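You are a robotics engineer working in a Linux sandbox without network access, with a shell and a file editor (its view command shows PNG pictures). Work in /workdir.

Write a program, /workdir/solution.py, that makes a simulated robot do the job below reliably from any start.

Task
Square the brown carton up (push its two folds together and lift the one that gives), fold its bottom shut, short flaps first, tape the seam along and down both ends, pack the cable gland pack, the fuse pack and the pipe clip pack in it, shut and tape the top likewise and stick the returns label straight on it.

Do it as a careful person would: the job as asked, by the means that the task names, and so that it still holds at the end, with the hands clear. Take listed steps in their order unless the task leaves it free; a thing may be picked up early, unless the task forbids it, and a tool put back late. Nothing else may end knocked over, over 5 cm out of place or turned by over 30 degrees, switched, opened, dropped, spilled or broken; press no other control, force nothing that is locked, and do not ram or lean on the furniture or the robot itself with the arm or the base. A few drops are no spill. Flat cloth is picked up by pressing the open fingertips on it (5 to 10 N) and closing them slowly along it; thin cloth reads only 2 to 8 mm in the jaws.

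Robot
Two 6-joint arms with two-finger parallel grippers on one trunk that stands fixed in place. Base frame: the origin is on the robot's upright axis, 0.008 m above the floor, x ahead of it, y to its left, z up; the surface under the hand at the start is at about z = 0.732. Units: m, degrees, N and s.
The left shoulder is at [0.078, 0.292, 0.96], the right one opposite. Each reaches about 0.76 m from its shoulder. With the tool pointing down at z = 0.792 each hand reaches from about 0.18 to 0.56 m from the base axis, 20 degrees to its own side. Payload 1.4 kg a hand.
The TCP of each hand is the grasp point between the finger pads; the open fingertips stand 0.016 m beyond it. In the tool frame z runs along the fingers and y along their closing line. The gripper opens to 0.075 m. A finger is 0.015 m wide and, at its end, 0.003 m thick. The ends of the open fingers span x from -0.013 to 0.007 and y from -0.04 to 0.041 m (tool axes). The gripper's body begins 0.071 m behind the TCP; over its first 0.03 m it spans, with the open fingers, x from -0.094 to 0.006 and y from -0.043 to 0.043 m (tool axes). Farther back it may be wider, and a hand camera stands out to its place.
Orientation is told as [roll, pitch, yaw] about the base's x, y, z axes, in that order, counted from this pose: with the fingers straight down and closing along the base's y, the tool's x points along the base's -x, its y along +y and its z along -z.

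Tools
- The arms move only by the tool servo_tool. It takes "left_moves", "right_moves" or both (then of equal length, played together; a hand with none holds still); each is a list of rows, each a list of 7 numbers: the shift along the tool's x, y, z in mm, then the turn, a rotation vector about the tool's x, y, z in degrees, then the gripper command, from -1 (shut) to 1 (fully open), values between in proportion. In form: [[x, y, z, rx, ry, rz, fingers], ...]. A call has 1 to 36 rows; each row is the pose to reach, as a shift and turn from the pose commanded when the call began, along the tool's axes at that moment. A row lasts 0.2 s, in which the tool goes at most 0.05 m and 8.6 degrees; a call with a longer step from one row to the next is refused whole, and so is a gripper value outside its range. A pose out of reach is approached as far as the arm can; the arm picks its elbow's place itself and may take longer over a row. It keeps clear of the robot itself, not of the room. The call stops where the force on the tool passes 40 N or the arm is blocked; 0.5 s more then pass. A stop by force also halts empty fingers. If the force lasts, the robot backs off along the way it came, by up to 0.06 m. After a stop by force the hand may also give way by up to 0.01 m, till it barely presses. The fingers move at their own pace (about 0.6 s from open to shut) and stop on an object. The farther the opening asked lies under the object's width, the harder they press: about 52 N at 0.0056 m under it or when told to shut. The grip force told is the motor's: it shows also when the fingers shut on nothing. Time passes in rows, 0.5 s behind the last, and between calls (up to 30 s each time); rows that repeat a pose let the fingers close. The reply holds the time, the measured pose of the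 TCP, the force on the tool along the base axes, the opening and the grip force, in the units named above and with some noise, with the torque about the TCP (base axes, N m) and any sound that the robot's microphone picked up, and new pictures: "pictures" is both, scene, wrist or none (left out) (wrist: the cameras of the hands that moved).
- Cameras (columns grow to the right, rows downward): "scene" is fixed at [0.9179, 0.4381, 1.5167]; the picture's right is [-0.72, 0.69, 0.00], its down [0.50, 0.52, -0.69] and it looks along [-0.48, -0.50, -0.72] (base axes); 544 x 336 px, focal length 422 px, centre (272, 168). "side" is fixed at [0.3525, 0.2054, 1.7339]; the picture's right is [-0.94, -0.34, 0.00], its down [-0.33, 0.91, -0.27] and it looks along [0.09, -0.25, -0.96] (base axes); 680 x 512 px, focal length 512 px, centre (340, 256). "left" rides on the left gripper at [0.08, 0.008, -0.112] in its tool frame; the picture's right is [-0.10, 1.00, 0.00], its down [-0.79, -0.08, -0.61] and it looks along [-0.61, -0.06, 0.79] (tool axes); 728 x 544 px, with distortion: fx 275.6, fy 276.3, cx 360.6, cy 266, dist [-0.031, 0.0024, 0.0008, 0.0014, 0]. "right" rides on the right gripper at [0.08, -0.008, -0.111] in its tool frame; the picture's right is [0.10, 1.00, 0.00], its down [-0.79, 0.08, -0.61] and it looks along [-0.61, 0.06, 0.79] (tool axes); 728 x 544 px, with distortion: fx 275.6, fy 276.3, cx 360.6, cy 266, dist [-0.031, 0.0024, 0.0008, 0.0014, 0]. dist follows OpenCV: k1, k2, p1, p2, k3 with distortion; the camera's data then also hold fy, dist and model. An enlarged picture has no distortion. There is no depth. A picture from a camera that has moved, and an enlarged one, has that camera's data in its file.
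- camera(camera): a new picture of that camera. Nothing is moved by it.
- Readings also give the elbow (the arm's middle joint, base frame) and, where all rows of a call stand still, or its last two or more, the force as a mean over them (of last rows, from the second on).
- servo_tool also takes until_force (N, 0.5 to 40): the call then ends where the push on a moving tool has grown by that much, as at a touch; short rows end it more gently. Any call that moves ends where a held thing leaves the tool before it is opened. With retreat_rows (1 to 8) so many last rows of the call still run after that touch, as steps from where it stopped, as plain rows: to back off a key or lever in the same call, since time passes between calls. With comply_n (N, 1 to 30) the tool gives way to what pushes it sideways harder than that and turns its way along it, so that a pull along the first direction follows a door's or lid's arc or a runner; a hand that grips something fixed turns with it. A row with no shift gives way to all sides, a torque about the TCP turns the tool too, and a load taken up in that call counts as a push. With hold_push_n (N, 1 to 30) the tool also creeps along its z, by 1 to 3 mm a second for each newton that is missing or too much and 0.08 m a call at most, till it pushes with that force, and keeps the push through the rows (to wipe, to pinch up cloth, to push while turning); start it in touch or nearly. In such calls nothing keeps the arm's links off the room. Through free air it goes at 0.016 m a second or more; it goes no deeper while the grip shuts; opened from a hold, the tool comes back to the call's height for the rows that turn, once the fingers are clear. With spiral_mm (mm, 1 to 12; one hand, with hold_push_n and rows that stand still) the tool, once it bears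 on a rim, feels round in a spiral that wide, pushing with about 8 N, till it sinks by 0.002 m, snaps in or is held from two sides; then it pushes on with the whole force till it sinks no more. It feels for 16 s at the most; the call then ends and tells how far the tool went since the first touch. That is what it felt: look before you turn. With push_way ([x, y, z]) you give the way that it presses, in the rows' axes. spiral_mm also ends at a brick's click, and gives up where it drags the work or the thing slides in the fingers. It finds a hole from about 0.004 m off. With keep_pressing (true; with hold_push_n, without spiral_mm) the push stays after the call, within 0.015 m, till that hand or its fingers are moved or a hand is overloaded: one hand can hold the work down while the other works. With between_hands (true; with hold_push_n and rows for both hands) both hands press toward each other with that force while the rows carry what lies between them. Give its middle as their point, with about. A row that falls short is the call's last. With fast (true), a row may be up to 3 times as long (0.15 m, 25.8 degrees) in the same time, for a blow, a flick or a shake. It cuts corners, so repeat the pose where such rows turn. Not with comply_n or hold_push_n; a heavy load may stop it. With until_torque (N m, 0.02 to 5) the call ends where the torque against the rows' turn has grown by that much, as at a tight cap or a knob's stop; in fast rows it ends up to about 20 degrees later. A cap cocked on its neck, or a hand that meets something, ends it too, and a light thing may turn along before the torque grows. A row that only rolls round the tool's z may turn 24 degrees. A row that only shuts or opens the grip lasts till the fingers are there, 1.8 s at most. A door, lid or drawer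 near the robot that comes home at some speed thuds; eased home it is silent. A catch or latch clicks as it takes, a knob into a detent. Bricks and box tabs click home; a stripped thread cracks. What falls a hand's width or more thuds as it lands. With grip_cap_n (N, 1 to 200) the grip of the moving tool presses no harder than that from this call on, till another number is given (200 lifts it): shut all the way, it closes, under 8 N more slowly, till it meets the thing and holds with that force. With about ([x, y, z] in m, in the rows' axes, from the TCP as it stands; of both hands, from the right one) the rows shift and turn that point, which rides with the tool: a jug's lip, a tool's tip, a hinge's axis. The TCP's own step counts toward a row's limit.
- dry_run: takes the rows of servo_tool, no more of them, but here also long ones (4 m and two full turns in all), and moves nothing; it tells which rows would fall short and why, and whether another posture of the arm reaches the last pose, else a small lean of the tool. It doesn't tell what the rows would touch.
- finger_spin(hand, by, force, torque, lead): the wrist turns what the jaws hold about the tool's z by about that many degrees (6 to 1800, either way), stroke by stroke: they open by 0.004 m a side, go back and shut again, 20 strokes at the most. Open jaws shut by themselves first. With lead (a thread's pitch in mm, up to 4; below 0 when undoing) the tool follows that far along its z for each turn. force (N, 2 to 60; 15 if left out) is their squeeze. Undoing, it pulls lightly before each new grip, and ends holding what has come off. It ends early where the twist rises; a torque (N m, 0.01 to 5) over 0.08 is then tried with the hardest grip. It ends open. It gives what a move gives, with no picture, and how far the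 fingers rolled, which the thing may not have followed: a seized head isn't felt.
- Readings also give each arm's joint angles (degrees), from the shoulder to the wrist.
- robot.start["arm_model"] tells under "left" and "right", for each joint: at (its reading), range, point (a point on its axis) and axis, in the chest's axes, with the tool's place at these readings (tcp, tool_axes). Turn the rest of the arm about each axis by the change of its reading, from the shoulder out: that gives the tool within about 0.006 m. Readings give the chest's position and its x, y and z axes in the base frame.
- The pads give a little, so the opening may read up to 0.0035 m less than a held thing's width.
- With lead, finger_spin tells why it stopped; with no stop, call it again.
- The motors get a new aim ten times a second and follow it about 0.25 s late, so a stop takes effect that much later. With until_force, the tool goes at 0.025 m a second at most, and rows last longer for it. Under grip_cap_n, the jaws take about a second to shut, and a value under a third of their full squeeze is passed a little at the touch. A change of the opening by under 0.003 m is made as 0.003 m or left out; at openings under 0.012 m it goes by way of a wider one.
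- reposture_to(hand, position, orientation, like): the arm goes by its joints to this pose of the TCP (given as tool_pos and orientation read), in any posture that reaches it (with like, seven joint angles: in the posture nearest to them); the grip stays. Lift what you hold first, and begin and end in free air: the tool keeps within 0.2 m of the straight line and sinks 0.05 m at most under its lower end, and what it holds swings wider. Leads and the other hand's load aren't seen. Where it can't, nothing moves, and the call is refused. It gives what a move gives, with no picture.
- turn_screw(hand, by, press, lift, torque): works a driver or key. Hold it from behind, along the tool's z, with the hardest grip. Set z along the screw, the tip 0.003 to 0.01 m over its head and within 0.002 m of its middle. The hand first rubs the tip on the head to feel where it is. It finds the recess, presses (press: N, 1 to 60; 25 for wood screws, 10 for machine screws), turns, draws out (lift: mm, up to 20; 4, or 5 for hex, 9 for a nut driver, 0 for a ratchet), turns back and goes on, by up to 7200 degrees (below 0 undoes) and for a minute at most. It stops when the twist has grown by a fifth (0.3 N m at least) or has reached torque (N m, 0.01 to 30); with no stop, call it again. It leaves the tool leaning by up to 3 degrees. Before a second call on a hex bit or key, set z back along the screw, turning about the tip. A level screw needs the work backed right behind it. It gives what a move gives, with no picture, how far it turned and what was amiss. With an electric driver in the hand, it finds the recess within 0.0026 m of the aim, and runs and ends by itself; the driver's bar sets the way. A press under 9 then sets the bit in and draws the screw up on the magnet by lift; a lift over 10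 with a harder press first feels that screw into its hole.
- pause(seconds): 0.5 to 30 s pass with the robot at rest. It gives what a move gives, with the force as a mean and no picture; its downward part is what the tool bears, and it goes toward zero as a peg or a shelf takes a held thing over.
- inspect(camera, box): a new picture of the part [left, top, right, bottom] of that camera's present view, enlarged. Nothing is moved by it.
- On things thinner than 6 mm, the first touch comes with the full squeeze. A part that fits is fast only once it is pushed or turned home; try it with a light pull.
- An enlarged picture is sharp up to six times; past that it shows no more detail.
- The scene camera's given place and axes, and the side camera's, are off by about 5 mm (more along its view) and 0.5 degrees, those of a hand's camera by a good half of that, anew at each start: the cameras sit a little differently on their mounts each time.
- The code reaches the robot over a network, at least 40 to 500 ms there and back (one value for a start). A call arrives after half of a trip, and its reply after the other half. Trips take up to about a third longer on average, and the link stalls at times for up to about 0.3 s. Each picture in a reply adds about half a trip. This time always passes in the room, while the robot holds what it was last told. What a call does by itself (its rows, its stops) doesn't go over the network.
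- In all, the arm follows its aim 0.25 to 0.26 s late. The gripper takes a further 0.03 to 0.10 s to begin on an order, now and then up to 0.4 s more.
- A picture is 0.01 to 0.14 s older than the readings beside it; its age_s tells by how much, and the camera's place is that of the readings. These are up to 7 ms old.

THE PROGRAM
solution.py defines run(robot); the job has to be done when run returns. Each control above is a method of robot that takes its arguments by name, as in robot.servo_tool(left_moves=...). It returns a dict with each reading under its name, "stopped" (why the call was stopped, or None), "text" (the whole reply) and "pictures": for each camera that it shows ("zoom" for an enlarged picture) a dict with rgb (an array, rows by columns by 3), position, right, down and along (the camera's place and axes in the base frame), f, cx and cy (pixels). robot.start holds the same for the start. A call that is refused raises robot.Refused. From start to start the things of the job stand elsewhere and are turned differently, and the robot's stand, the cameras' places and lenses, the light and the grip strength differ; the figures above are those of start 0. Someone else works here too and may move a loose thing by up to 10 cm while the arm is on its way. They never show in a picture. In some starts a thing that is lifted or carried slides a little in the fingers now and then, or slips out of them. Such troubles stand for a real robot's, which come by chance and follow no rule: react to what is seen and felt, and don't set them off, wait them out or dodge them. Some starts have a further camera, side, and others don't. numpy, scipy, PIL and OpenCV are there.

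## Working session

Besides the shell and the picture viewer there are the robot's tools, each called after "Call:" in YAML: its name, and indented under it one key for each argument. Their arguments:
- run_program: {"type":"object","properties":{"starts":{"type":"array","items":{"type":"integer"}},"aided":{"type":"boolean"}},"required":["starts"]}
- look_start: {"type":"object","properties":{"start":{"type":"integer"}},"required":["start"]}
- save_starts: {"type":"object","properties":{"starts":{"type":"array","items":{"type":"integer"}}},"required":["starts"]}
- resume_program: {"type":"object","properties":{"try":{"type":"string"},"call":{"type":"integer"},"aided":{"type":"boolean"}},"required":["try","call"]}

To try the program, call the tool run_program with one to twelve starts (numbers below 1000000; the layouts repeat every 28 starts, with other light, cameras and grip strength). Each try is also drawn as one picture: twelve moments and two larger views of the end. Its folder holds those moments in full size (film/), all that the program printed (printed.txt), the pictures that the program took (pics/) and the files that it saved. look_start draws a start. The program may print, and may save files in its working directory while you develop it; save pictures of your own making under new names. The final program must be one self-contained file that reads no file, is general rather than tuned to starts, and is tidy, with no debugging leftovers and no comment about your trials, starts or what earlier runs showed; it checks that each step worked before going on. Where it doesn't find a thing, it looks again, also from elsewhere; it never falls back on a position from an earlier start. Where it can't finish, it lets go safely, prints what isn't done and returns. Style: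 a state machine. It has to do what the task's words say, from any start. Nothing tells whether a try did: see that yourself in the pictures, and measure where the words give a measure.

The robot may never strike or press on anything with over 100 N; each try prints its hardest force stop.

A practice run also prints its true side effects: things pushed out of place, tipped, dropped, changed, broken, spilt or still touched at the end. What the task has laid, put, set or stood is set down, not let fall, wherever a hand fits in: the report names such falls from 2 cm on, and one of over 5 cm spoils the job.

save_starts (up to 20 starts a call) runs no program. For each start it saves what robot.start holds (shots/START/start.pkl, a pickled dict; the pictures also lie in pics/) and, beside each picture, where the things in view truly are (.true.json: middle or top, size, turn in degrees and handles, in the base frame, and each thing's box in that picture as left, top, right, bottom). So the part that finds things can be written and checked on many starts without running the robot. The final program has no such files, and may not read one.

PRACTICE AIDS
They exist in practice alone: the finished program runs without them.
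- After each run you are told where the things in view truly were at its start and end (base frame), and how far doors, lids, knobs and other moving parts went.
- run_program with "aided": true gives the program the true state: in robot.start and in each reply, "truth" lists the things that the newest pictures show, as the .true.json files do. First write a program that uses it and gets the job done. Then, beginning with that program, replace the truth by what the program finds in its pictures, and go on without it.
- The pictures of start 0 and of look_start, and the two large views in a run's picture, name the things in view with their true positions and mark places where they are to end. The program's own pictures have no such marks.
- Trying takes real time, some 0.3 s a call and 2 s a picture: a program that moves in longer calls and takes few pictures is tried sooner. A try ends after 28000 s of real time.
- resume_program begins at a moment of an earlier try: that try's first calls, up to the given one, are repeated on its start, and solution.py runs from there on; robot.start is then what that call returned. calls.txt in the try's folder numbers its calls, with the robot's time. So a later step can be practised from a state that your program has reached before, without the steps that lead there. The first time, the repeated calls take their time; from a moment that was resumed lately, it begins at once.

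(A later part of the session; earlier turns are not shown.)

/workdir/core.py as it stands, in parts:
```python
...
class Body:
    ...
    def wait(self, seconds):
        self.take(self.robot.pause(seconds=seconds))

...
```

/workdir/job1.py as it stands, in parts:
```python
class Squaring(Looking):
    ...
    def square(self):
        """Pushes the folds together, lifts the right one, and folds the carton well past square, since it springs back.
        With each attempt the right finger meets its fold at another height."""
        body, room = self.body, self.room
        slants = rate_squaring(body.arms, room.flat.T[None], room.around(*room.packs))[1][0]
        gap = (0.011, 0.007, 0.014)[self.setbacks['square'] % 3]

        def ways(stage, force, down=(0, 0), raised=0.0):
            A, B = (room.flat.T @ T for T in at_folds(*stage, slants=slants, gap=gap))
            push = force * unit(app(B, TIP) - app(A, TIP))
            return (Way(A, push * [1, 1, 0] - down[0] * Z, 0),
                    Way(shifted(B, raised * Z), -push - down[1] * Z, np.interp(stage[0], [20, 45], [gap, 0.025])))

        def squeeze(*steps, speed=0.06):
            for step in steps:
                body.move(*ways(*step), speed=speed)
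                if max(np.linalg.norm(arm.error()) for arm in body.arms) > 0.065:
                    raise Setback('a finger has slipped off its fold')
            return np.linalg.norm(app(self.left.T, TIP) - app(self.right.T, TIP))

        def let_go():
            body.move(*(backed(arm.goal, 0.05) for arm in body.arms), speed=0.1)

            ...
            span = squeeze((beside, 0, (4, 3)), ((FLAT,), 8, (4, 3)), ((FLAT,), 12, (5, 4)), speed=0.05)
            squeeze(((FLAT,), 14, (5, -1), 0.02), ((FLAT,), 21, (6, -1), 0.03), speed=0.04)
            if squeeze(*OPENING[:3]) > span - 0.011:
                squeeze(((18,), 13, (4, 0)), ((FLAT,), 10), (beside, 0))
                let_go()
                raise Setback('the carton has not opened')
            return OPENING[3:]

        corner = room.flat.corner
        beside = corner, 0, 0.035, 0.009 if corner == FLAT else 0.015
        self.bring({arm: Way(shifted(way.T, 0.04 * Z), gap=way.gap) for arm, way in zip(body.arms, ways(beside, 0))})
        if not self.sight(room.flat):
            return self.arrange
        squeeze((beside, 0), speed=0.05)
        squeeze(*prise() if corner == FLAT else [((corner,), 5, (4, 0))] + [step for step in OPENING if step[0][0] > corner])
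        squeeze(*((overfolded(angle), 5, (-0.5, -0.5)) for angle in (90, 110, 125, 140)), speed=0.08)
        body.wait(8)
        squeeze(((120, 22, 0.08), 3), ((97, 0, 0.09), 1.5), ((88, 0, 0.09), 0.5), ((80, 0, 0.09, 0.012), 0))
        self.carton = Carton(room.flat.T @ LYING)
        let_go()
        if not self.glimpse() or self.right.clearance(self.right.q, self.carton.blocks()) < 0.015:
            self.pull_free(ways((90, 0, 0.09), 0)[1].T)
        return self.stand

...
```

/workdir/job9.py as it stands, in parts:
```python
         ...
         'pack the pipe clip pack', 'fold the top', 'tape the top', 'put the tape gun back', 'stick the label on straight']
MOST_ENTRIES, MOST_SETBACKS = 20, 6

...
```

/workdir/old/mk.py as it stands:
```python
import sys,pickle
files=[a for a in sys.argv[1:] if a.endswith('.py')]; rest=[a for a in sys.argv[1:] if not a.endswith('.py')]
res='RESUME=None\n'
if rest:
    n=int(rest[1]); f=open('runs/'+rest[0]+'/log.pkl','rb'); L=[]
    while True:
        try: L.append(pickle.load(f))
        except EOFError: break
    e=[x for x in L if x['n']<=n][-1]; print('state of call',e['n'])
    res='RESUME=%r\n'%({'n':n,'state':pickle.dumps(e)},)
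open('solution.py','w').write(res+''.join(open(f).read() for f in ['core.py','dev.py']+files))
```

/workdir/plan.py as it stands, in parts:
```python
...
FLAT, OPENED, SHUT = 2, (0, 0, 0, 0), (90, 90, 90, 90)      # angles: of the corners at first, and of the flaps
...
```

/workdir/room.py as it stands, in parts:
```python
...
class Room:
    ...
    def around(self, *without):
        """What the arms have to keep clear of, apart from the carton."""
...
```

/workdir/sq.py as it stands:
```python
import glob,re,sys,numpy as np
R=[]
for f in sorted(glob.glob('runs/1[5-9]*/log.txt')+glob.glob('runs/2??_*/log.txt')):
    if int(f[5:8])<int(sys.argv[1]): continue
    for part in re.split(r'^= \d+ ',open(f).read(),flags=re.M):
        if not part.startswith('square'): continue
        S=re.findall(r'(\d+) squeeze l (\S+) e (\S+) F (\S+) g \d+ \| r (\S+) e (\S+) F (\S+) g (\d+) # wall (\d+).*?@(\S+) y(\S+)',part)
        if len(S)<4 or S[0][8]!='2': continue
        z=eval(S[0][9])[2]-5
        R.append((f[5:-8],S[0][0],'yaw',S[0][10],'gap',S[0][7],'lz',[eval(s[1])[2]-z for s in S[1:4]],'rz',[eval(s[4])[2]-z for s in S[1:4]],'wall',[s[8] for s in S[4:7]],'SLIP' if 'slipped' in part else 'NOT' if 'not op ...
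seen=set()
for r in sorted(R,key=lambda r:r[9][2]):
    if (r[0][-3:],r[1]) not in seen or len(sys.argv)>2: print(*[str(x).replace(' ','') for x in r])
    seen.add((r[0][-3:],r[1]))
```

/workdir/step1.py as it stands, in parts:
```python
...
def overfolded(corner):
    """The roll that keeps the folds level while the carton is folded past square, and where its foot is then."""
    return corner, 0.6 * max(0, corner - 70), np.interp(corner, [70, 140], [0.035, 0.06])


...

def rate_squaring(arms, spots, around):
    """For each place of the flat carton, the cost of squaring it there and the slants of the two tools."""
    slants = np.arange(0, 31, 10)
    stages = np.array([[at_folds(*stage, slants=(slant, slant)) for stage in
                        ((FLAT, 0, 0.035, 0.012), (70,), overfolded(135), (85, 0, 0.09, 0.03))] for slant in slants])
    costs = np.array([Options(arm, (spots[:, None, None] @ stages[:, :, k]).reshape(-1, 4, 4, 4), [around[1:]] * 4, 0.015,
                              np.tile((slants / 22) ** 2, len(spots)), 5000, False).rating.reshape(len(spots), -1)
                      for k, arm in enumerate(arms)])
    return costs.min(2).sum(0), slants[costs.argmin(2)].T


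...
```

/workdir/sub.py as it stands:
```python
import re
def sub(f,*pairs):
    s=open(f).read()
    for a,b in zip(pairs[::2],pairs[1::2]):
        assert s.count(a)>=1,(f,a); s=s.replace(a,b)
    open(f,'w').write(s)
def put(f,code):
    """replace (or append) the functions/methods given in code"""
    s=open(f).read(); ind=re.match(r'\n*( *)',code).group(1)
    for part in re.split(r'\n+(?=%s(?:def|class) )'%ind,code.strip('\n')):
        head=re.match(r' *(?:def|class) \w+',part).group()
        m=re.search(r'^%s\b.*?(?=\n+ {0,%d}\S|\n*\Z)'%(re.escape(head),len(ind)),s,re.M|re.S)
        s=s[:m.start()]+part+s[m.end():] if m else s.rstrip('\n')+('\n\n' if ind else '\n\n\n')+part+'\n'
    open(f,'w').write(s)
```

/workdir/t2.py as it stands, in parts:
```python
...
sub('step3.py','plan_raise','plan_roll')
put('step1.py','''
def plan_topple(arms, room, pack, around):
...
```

```bash
cd /workdir && python3 sq.py 144 | sed 's/_start/_/' | awk '{print $1,$4,$6,$8,$10,$12,$13}' | tr -d "[]'" | paste - - - 
```

```text
165_443 -85 11 -3,-2,-1 -3,-1,-2 12,21,28 	165_442 -91 11 -4,-3,-2 -2,-1,-1 13,23,28 	176_460 -95 11 -5,-3,-3 -2,0,0 12,22,27 
163_475 -101 11 -10,-9,-9 0,1,1 11,19,22 	179_471 -86 11 -2,-1,-1 -1,1,1 6,24,29 	157_418 -114 11 -3,-2,-1 0,2,2 13,21,24 
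163_438 -102 11 -2,0,0 1,2,2 12,21,24 	174_449 -96 11 -5,-4,-4 0,3,2 10,20,24 	176_457 -91 11 0,0,0 0,2,2 9,26,30 
176_459 -92 11 -4,-3,-3 -1,2,2 12,22,26 	176_462 -103 11 -1,0,1 1,3,2 11,23,27 	157_422 -103 11 -4,-3,-3 1,3,3 13,22,25 
157_424 -88 11 -3,1,2 2,3,3 2,20,23 	158_429 -92 11 1,1,2 1,3,3 12,24,30 	158_430 -86 11 -1,3,3 3,4,3 2,4,23 
163_439 -93 11 -7,-5,-5 2,3,3 11,21,23 	174_450 -110 11 -5,-3,-3 1,3,3 11,21,25 	176_461 -86 11 -2,1,1 0,2,3 8,23,26 
179_467 -93 11 -6,-5,-4 2,3,3 11,20,23 	158_427 -94 11 -2,-1,-1 1,3,4 12,19,22 	163_435 -91 11 -3,1,1 3,5,4 2,23,24 
174_452 -75 6 -5,-3,-3 3,4,4 2,2,3 	174_454 -104 11 -7,-6,-5 0,4,4 8,20,24 	179_466 -101 11 0,1,1 2,4,4 12,21,24 
182_488 -96 11 -2,0,0 3,3,4 2 SLIP	182_488 -101 6 -1,0,0 1,4,4 2 SLIP	182_488 -104 14 -1,0,0 3,4,4 13,22,26 
157_423 -92 11 0,3,4 3,6,5 2,21,23 	158_432 -93 11 -1,0,0 4,5,5 11,23,29 	165_440 -69 11 0,4,5 4,5,5 2,21,26 
165_445 -93 11 0,1,1 4,6,5 3,23,25 	165_448 -90 11 0,1,2 4,5,5 5,22,25 	174_453 -81 11 -2,2,2 4,5,5 2,20,24 
174_455 -75 11 -2,2,2 4,5,5 2,2,19 	176_458 -91 11 -2,-1,-1 4,5,5 7,21,26 	176_464 -110 11 -1,0,1 5,5,5 2,20,22 
179_468 -70 11 1,4,5 5,6,5 2,21,25 	179_469 -82 6 3,4,4 3,6,5 3,22,27 	179_470 -92 11 1,2,2 2,5,5 9,24,28 
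179_472 -103 11 -3,0,1 4,5,5 12,20,23 	157_420 -89 11 1,4,5 3,6,6 2,21,24 	157_421 -100 11 -3,-2,-2 3,6,6 12,19,22 
158_428 -89 11 0,3,4 4,6,6 12,24,28 	158_431 -92 11 1,2,2 3,6,6 11,21,25 	163_433 -86 11 -1,3,3 3,6,6 2,21,24 
163_434 -104 11 0,2,1 2,6,6 10,20,25 	163_436 -104 11 0,1,2 5,6,6 2,20,22 	163_437 -119 11 -2,-2,-1 3,6,6 12,20,25 
165_444 -102 11 -2,0,0 3,6,6 8,21,23 	165_446 -111 11 0,2,2 3,6,6 12,20,23 	174_451 -92 11 -1,0,1 5,6,6 13,21,23 
176_463 -93 11 -3,2,2 3,6,6 2,20,23 	182_479 -91 11 -2,-1,-1 4,7,6 13,22,23 	182_482 -103 11 -4,-1,0 3,6,6 2,19,22 
183_483 -113 14 5,6,6 5,6,6 2 SLIP	183_483 -111 11 5,6,7 5,6,6 11,19,22 	165_441 -69 11 2,6,7 5,6,7 2,22,26 
179_465 -118 11 -1,-1,-2 3,7,7 7,21,25 	157_425 -81 11 2,3,3 8,9,8 6,22,25 	174_456 -115 6 0,2,2 4,8,8 9,20,24 
182_483 -122 11 6,6,7 6,7,8 11,19,23 	158_426 -103 11 -5,-1,0 1,9,9 2,18,20 	174_452 -88 11 -4,10,16 2,5,9 2 SLIP
179_469 -69 11 1,9,24 5,6,12  SLIP		
```

```bash
cd /workdir && python3 - <<'E'
from sub import *
sub('job1.py', """        squeeze(*((overfolded(angle), 5, (-0.5, -0.5)) for angle in (90, 110, 125, 140)), speed=0.08)
        body.wait(8)
""", """        overfold(90, 110, 125)
        try:
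            overfold(140)
        except Setback:
            overfold(128)
        body.wait(8)
""", """        def let_go():
""", """        def overfold(*angles):
            squeeze(*((overfolded(angle), 5, (-0.5, -0.5)) for angle in angles), speed=0.08)

        def let_go():
""", """        body, room = self.body, self.room
        slants = rate_squaring(body.arms, room.flat.T[None], room.around(*room.packs))[1][0]
""", """        body, room, corner = self.body, self.room, self.room.flat.corner
        slants = rate_squaring(body.arms, room.flat.T[None], room.around(*room.packs), corner)[1][0]
""", """        corner = room.flat.corner
        beside""", """        beside""")
sub('step1.py', "def rate_squaring(arms, spots, around):", "def rate_squaring(arms, spots, around, corner=FLAT):",
    "((FLAT, 0, 0.035, 0.012), (70,),", "((corner, 0, 0.035, 0.012), (70,),")
sub('job9.py', "MOST_ENTRIES, MOST_SETBACKS = 20, 6", "MOST_ENTRIES, MOST_SETBACKS = 24, 8")
E
grep -c . runs/183_start483/calls.txt; head -3 runs/183_start483/calls.txt; tail -2 runs/183_start483/calls.txt; python3 mk.py until=turn_gun 183_start483 square#2
```

```text
313
1 1.4 s servo_tool
2 3.0 s servo_tool
3 3.2 s camera
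312 415.2 s servo_tool
313 416.1 s servo_tool
resume 183_start483 189
```

```bash
cd /workdir && ls && python3 mk.py until=turn_gun 183_start483 square#2 && wc -l solution.py && sed -n 265,280p runs/183_start483/calls.txt
```

```text
__pycache__
bad0.pkl
bad1.pkl
cal.pkl
cal2.py
cal3.py
chk.py
core.py
da
dev.py
dry.py
drystub.py
e.py
ends.py
g.py
g1.py
g2.py
g3.py
holds.pkl
holds2.pkl
job0.py
job1.py
job2.py
job3.py
job4.py
job5.py
job9.py
last
last.sh
lay.pkl
lay.py
lay2.py
lay_old.pkl
ld.py
lg
log.pkl
log.txt
lt
map1.py
map2.py
maps.py
meas.pkl
mk.py
mont.py
mt.py
old
p1.py
pics
pk.py
plan.py
q.py
rg
rips
rl.py
room.py
rooms.pkl
runs
see.py
shots
show.sh
slips.py
sm
solution.py
sq.py
st.py
start0
step1.py
step2.py
step3.py
step4.py
step5.py
sub.py
t.py
t1.py
t2.py
t2b.py
t2c.py
t3.py
t4.py
t5.py
t6.py
t7.py
t8.py
t9.py
tn.py
tn2.py
top.py
tr.py
tz.py
v
ver.py
ver2.py
viz.py
wm.py
works.pkl
x1.py
x2.py
x2a.py
x3.py
x4.py
x5.py
x6.py
resume 183_start483 189
2933 solution.py
265 364.4 s servo_tool
266 366.3 s servo_tool
267 369.4 s servo_tool
268 371.0 s servo_tool
269 371.2 s inspect
270 371.4 s inspect
271 371.7 s camera
272 371.9 s camera
273 374.6 s servo_tool
274 378.1 s servo_tool
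275 378.2 s inspect
276 378.4 s inspect
277 378.7 s camera
278 378.9 s camera
279 380.9 s servo_tool
280 381.8 s servo_tool
```

```bash
cd /workdir && cat job1.py
```

```text
class Squaring(Looking):
    """From the flat carton to the tube that stands bottom up."""

    def arrange(self):
        """Makes room: puts packs aside and slides the flat carton to where both hands can get at its folds."""
        room, body = self.room, self.body
        if self.carton and self.glimpse():
            return self.stand
        self.carton, self.work = None, plan_place(room)
        if self.setbacks['square']:
            room.flat.gauge(self.glances(room.flat.T[:3, 3], 0.3))
        if room.flat.corner > FLAT:
            return self.square
        for failures in (self.setbacks['square'], 0, 0, 0, 0):
            self.sight(room.flat)
            path, claimed = plan_layout(body.arms, room, self.work, failures)
            for pack in room.packs:
                if pack.block().distance(claimed).min() < 0.01 or not in_reach(self.left, pack, pack_holds(pack), room.around(pack)):
                    self.put_aside(pack, claimed)
            if len(path) == 1:
                return self.square
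            choices = [(0, 0.1, 0.01), (-0.04, 0.15, 0.01), (-0.09, 0.16, 0.01)], [(0, -0.1, 0.011)]
            self.slide(body.arms, room.flat, path, [points @ path[3, :3, :3] for points in choices], room.around())
        raise Setback('the flat carton does not slide into place')

    def square(self):
        """Pushes the folds together, lifts the right one, and folds the carton well past square, since it springs back.
        With each attempt the right finger meets its fold at another height."""
        body, room, corner = self.body, self.room, self.room.flat.corner
        slants = rate_squaring(body.arms, room.flat.T[None], room.around(*room.packs), corner)[1][0]
        gap = (0.011, 0.007, 0.014)[self.setbacks['square'] % 3]

        def ways(stage, force, down=(0, 0), raised=0.0):
            A, B = (room.flat.T @ T for T in at_folds(*stage, slants=slants, gap=gap))
            push = force * unit(app(B, TIP) - app(A, TIP))
            return (Way(A, push * [1, 1, 0] - down[0] * Z, 0),
                    Way(shifted(B, raised * Z), -push - down[1] * Z, np.interp(stage[0], [20, 45], [gap, 0.025])))

        def squeeze(*steps, speed=0.06):
            for step in steps:
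                body.move(*ways(*step), speed=speed)
                if max(np.linalg.norm(arm.error()) for arm in body.arms) > 0.065:
                    raise Setback('a finger has slipped off its fold')
            return np.linalg.norm(app(self.left.T, TIP) - app(self.right.T, TIP))

        def overfold(*angles):
            squeeze(*((overfolded(angle), 5, (-0.5, -0.5)) for angle in angles), speed=0.08)

        def let_go():
            body.move(*(backed(arm.goal, 0.05) for arm in body.arms), speed=0.1)

        def prise():
            span = squeeze((beside, 0, (4, 3)), ((FLAT,), 8, (4, 3)), ((FLAT,), 12, (5, 4)), speed=0.05)
            squeeze(((FLAT,), 14, (5, -1), 0.02), ((FLAT,), 21, (6, -1), 0.03), speed=0.04)
            if squeeze(*OPENING[:3]) > span - 0.011:
                squeeze(((18,), 13, (4, 0)), ((FLAT,), 10), (beside, 0))
                let_go()
                raise Setback('the carton has not opened')
            return OPENING[3:]

        beside = corner, 0, 0.035, 0.009 if corner == FLAT else 0.015
        self.bring({arm: Way(shifted(way.T, 0.04 * Z), gap=way.gap) for arm, way in zip(body.arms, ways(beside, 0))})
        if not self.sight(room.flat):
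            return self.arrange
        squeeze((beside, 0), speed=0.05)
        squeeze(*prise() if corner == FLAT else [((corner,), 5, (4, 0))] + [step for step in OPENING if step[0][0] > corner])
        overfold(90, 110, 125)
        try:
            overfold(140)
        except Setback:
            overfold(128)
        body.wait(8)
        squeeze(((120, 22, 0.08), 3), ((97, 0, 0.09), 1.5), ((88, 0, 0.09), 0.5), ((80, 0, 0.09, 0.012), 0))
        self.carton = Carton(room.flat.T @ LYING)
        let_go()
        if not self.glimpse() or self.right.clearance(self.right.q, self.carton.blocks()) < 0.015:
            self.pull_free(ways((90, 0, 0.09), 0)[1].T)
        return self.stand

    def pull_free(self, T):
        """The carton comes along with the right hand if a fingertip is caught in the slot between two flaps. That hand
        then returns to its pose at the fold, and the left one holds the carton down and askew, which widens the slot."""
        body, (left, right) = self.body, self.body.arms
        self.carton = Carton(self.room.flat.T @ LYING)
        body.go(right, T, speed=0.06)
        R, off = gripping(-Z, 70, True)
        poses = at(app(self.carton.B, [(0.02, 0.079 + up, 0) for up in (0.04, 0)]), R)
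        above, on = Options(left, poses, [self.obstacles()] * 2, 0, off).best(right.balls(right.q)[None]).poses
        body.travel(left, above, self.obstacles(), 0)
        body.go(left, [on, Way(on, -8 * Z)], speed=0.05)
        askew = self.carton.B[:3, :2] @ [cos(110), sin(110) - 1] * WIDTH
        body.move(Way(shifted(on, askew), -8 * Z), [shifted(T, askew), backed(shifted(T, askew), 0.08), backed(T, 0.07)], speed=0.04)
        body.go(left, [Way(on, -4 * Z), on, above], speed=0.06)
        body.clear(left, right)
        self.locate()

    def stand(self):
        """Takes the lying carton by its upper flap and stands it on its other end."""
        if self.carton.others:
            self.locate()
        if abs(self.carton.corner - 90) < 15:
            self.done.add('square the carton')
        if self.carton.B[2, 2] > 0.5:
            return self.take_pack if self.carton.upper_end() == 'top' else self.turn_gun
        self.lift_by_flap(0.02 * Y, 0.102, on_its_side(self.room, self.work) if self.carton.lower == SHUT else self.room.flat.T @ LYING)
        return self.stand

    def lift_by_flap(self, *otherwise):
        """Stands the carton at the work place. Where the hand cannot get at the flap, it is lifted by its walls instead."""
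        body, arm, carton = self.body, self.left, self.carton
        path = stand_path(carton, self.work)
        try:
            poses, balls, _ = plan_stand(arm, path, carton.corner, self.room.around())
        except Setback:
            return self.lift_by_walls(*otherwise)
        self.stand_by(self.right, [Balls(balls.reshape(-1, 4))] + [block for B in path for block in carton.at(B).blocks()])
        body.travel(arm, poses[0], self.obstacles(), 0.05)
        if self.moved():
            return
        body.go(arm, [poses[1], Way(shifted(poses[1], 0.005 * Z), gap=0.018)], speed=0.1)
        if body.grip(arm, 0, 40) < 0.001:
            raise Setback('the flap was missed')
        arm.carry(1.0, app(inv(poses[2]), path[1, :3, 3]))
        standing = shifted(self.work, -carton.ends()[0] * Z)
        carton.others = [standing, carton.B]
        body.go(arm, list(poses[2:-2]), speed=0.12)
        body.settle(arm)
        body.go(arm, poses[-2], speed=0.04)
        carton.B = standing
        arm.carry()
        body.go(arm, [poses[-2], Way(poses[-2], gap=0.012)], rest=3)
        body.grip(arm, 0.05)
        body.go(arm, poses[-1], speed=0.1)
        self.locate()

    def lift_by_walls(self, pivot, height, there):
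        """Both hands lift the carton between two fingertips, under which it is free to swing, and set it down in a new pose."""
        body, carton = self.body, self.carton
        try:
            path, plans = plan_lift(body.arms, carton, there, pivot, self.room.z + height, self.room.around())
        except Setback:
            return self.shove(there)
        lifts = np.full(2, 0.5)

        def lead(k, share, speed=0.06):
            """A hand that squeezes tends to ride up or down, so its lift is trimmed from step to step."""
            axle = path[k][:3, 0]
            body.move(*(Way(plan.poses[k], share * (arm.sign * carton.squeeze() * axle + (k > 1) * lift * Z))
                        for arm, plan, lift in zip(body.arms, plans, lifts)), speed=speed)
            errors = np.array([arm.error() for arm in body.arms])
            lifts[:] -= 40 * errors[:, 2]
            if (errors[0] - errors[1]) @ axle > 0.026 or np.abs(errors).max() > 0.045:
                ends = [shifted(arm.goal, max(0, error[2]) * Z) for arm, error in zip(body.arms, errors)]
                over = np.clip(self.room.z + 0.2 - path[k][2, 3], 0.015, 0.06)
                for out, up in ((0, 0.005), (0.035, 0.01), (0.035, over)):
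                    body.move(*(shifted(T, up * Z - out * arm.sign * axle) for arm, T in zip(body.arms, ends)), speed=0.06)
                    body.clear(*body.arms)
                raise Setback('the carton has slipped from between the hands')

        def swings():
            """If the carton sticks between the fingertips, they ease off for a moment."""
            hanging = carton.at(path[4] @ inv(path[5]) @ there)
            for share in (1, 0.7, 0.5):
                lead(4, share)
                body.wait(1)
                lead(4, 1)
                views = self.glances(hanging.B[:3, 3], 0.27) + [self.eyes.view(arm.name) for arm in body.arms]
                if not hanging.lags(views, pivot):
                    return True
            return False

        self.bring({arm: Way(plan.poses[0], gap=0) for arm, plan in zip(body.arms, plans)})
        if self.moved():
            return
        body.settle(*body.arms)
        for share in (0, 0.35, 1):
            lead(1, share)
        carton.others = [there, path[3] @ inv(path[2]) @ carton.B]
        for k in (2, 3, 4):
            lead(k, 1, 0.04)
        *way, off = (5, 6) if apart(carton.B, there)[1] < 60 or swings() else (3, 2, 1, 0)
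        for k in way:
            lead(k, 1, 0.04)
        if off:
            carton.B = there
        for k, share in ((way[-1], 0.35), (way[-1], 0), (off, 0)):
            lead(k, share)
        for arm in body.arms:
            self.rest(arm, self.obstacles())
        self.locate()

    def shove(self, there):
        plan, arm = plan_shove(self.body.arms, self.carton, there, self.room.around())
        self.prod(arm, plan, self.moved)
        self.locate()

    def centre(self, loose=()):
        """Finds the standing carton, and brings it back to the work place if it has strayed."""
        for _ in range(3):
            B = self.locate(loose)
            off, turn = np.linalg.norm((B - self.work)[:2, 3] - [0.01, 0]), heading(B[:, 0]) - heading(self.work[:, 0])
            if off < 0.04 and -6 < turn < 10 and overreach(B) < max(0.015, overreach(self.work) + 0.012):
                break
            lift = self.lift_by_flap if self.carton.lower == OPENED and max(self.carton.upper) < 30 else self.lift_by_walls
            height = -self.carton.ends()[0]
            lift(0.02 * Z, height + 0.023, self.work @ pose(height * Z, rot(Z, 3)))
        return self.carton.B
```

Call:
resume_program:
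  try: "183_start483"
  call: 272
  aided: true

```text
start 483: the program ran to its end; ended at 443 s after 51 calls; force stops 0; side effects: none; picture: runs/184_start483/film.png
truly, at the start (base frame, m): brown carton middle [0.401, -0.127, 0.735], turned -62.0 degrees; cable gland pack middle [0.374, 0.167, 0.754], turned 176.0 degrees; brown carton inside top [0.362, -0.148, 0.812], turned -62.0 degrees; fuse pack middle [0.369, 0.064, 0.744], turned -73.0 degrees; pipe clip pack middle [0.408, 0.316, 0.753], turned -126.0 degrees; returns label middle [0.578, 0.112, 0.809], turned -60.0 degrees; brown carton left bottom flap middle [0.31, -0.136, 0.742], turned to 0.0 degrees (shut 90.0, open 0.0); brown carton front bottom flap middle [0.323, -0.169, 0.735], turned to 0.0 degrees (shut 90.0, open 0.0); brown carton left wall middle [0.385, -0.096, 0.742], turned to 2.0 degrees (shut 90.0, open 0.0); label feeder middle [0.6, 0.125, 0.771], turned -60.0 degrees; brown carton left top flap middle [0.459, -0.056, 0.742], turned to 0.0 degrees (shut 90.0, open 0.0); brown carton back bottom flap middle [0.395, -0.301, 0.745], turned to 0.0 degrees (shut 90.0, open 0.0); brown carton front top flap middle [0.48, -0.085, 0.735], turned to 0.0 degrees (shut 90.0, open 0.0); brown carton back wall middle [0.473, -0.259, 0.745], turned to 178.0 degrees (shut 90.0, open 0.0); brown carton right wall middle [0.49, -0.29, 0.738], turned to 2.0 degrees (shut 90.0, open 0.0); brown carton back top flap middle [0.551, -0.216, 0.745], turned to 0.0 degrees (shut 90.0, open 0.0)
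truly, at the end (base frame, m): brown carton middle [0.382, -0.144, 0.86], turned -45.0 degrees; cable gland pack middle [0.548, 0.412, 0.754], turned -180.0 degrees; brown carton inside top [0.437, -0.09, 0.905], turned -45.0 degrees; fuse pack middle [0.543, 0.27, 0.744], turned 30.0 degrees; pipe clip pack middle [0.408, 0.316, 0.753], turned -126.0 degrees; returns label middle [0.578, 0.112, 0.809], turned -60.0 degrees; brown carton back bottom flap middle [0.493, -0.036, 0.949], turned to -1.5 degrees (shut 90.0, open 0.0); brown carton left bottom flap middle [0.359, -0.011, 0.945], turned to 0.0 degrees (shut 90.0, open 0.0); brown carton back wall middle [0.492, -0.036, 0.86], turned to 90.4 degrees (shut 90.0, open 0.0); brown carton front bottom flap middle [0.383, -0.144, 0.949], turned to 0.7 degrees (shut 90.0, open 0.0); brown carton right bottom flap middle [0.516, -0.17, 0.945], turned to -0.0 degrees (shut 90.0, open 0.0); brown carton left wall middle [0.359, -0.011, 0.86], turned to 89.6 degrees (shut 90.0, open 0.0); brown carton right wall middle [0.516, -0.17, 0.86], turned to 89.6 degrees (shut 90.0, open 0.0); brown carton back top flap middle [0.492, -0.036, 0.771], turned to 0.1 degrees (shut 90.0, open 0.0); brown carton left top flap middle [0.359, -0.011, 0.775], turned to 0.0 degrees (shut 90.0, open 0.0); brown carton front top flap middle [0.383, -0.143, 0.771], turned to 1.3 degrees (shut 90.0, open 0.0)
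truly, parts that move: brown carton left bottom flap turns from 90 (shut) to 0 (open) degrees: 0 at the start, 0 to 0 on the way, 0 at the end; brown carton front bottom flap turns from 90 (shut) to 0 (open) degrees: 0 at the start, 0 to 0.8 on the way, 0.7 at the end; brown carton left wall turns from 90 (shut) to 0 (open) degrees: 2 at the start, 2 to 135 on the way, 89.6 at the end; brown carton left top flap turns from 90 (shut) to 0 (open) degrees: 0 at the start, 0 to 0 on the way, 0 at the end; brown carton back bottom flap turns from 90 (shut) to 0 (open) degrees: 0 at the start, -8.2 to 0 on the way, -1.5 at the end; brown carton front top flap turns from 90 (shut) to 0 (open) degrees: 0 at the start, 0 to 1.3 on the way, 1.3 at the end; brown carton back wall turns from 90 (shut) to 0 (open) degrees: 178 at the start, 45 to 178 on the way, 90.4 at the end; brown carton right wall turns from 90 (shut) to 0 (open) degrees: 2 at the start, 2 to 135 on the way, 89.6 at the end
```

```bash
cd /workdir && python3 mk.py && (timeout 560 ./da all 2>&1 | tail -35)
```

```text
0 ;1 ;2 ;3 ;4 ;5 ;6 ;7 ;8 st0:6.3 ;9 ;10 ;11 ;12 ;13 ;14 ;15 ;16 ;17 st0:3.0 ;18 ;19 ;20 ;21 ;22 ;23 ;24 ;25 ;26 ;27 slide1 ;31 ;55 slide1 ;57 ;66 ;69 st0:3.6 asidep2;71 st0:4.5 ;90 st0:5.0 st1:3.4;290 ;294 ;304 st0:3.2 ;
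```

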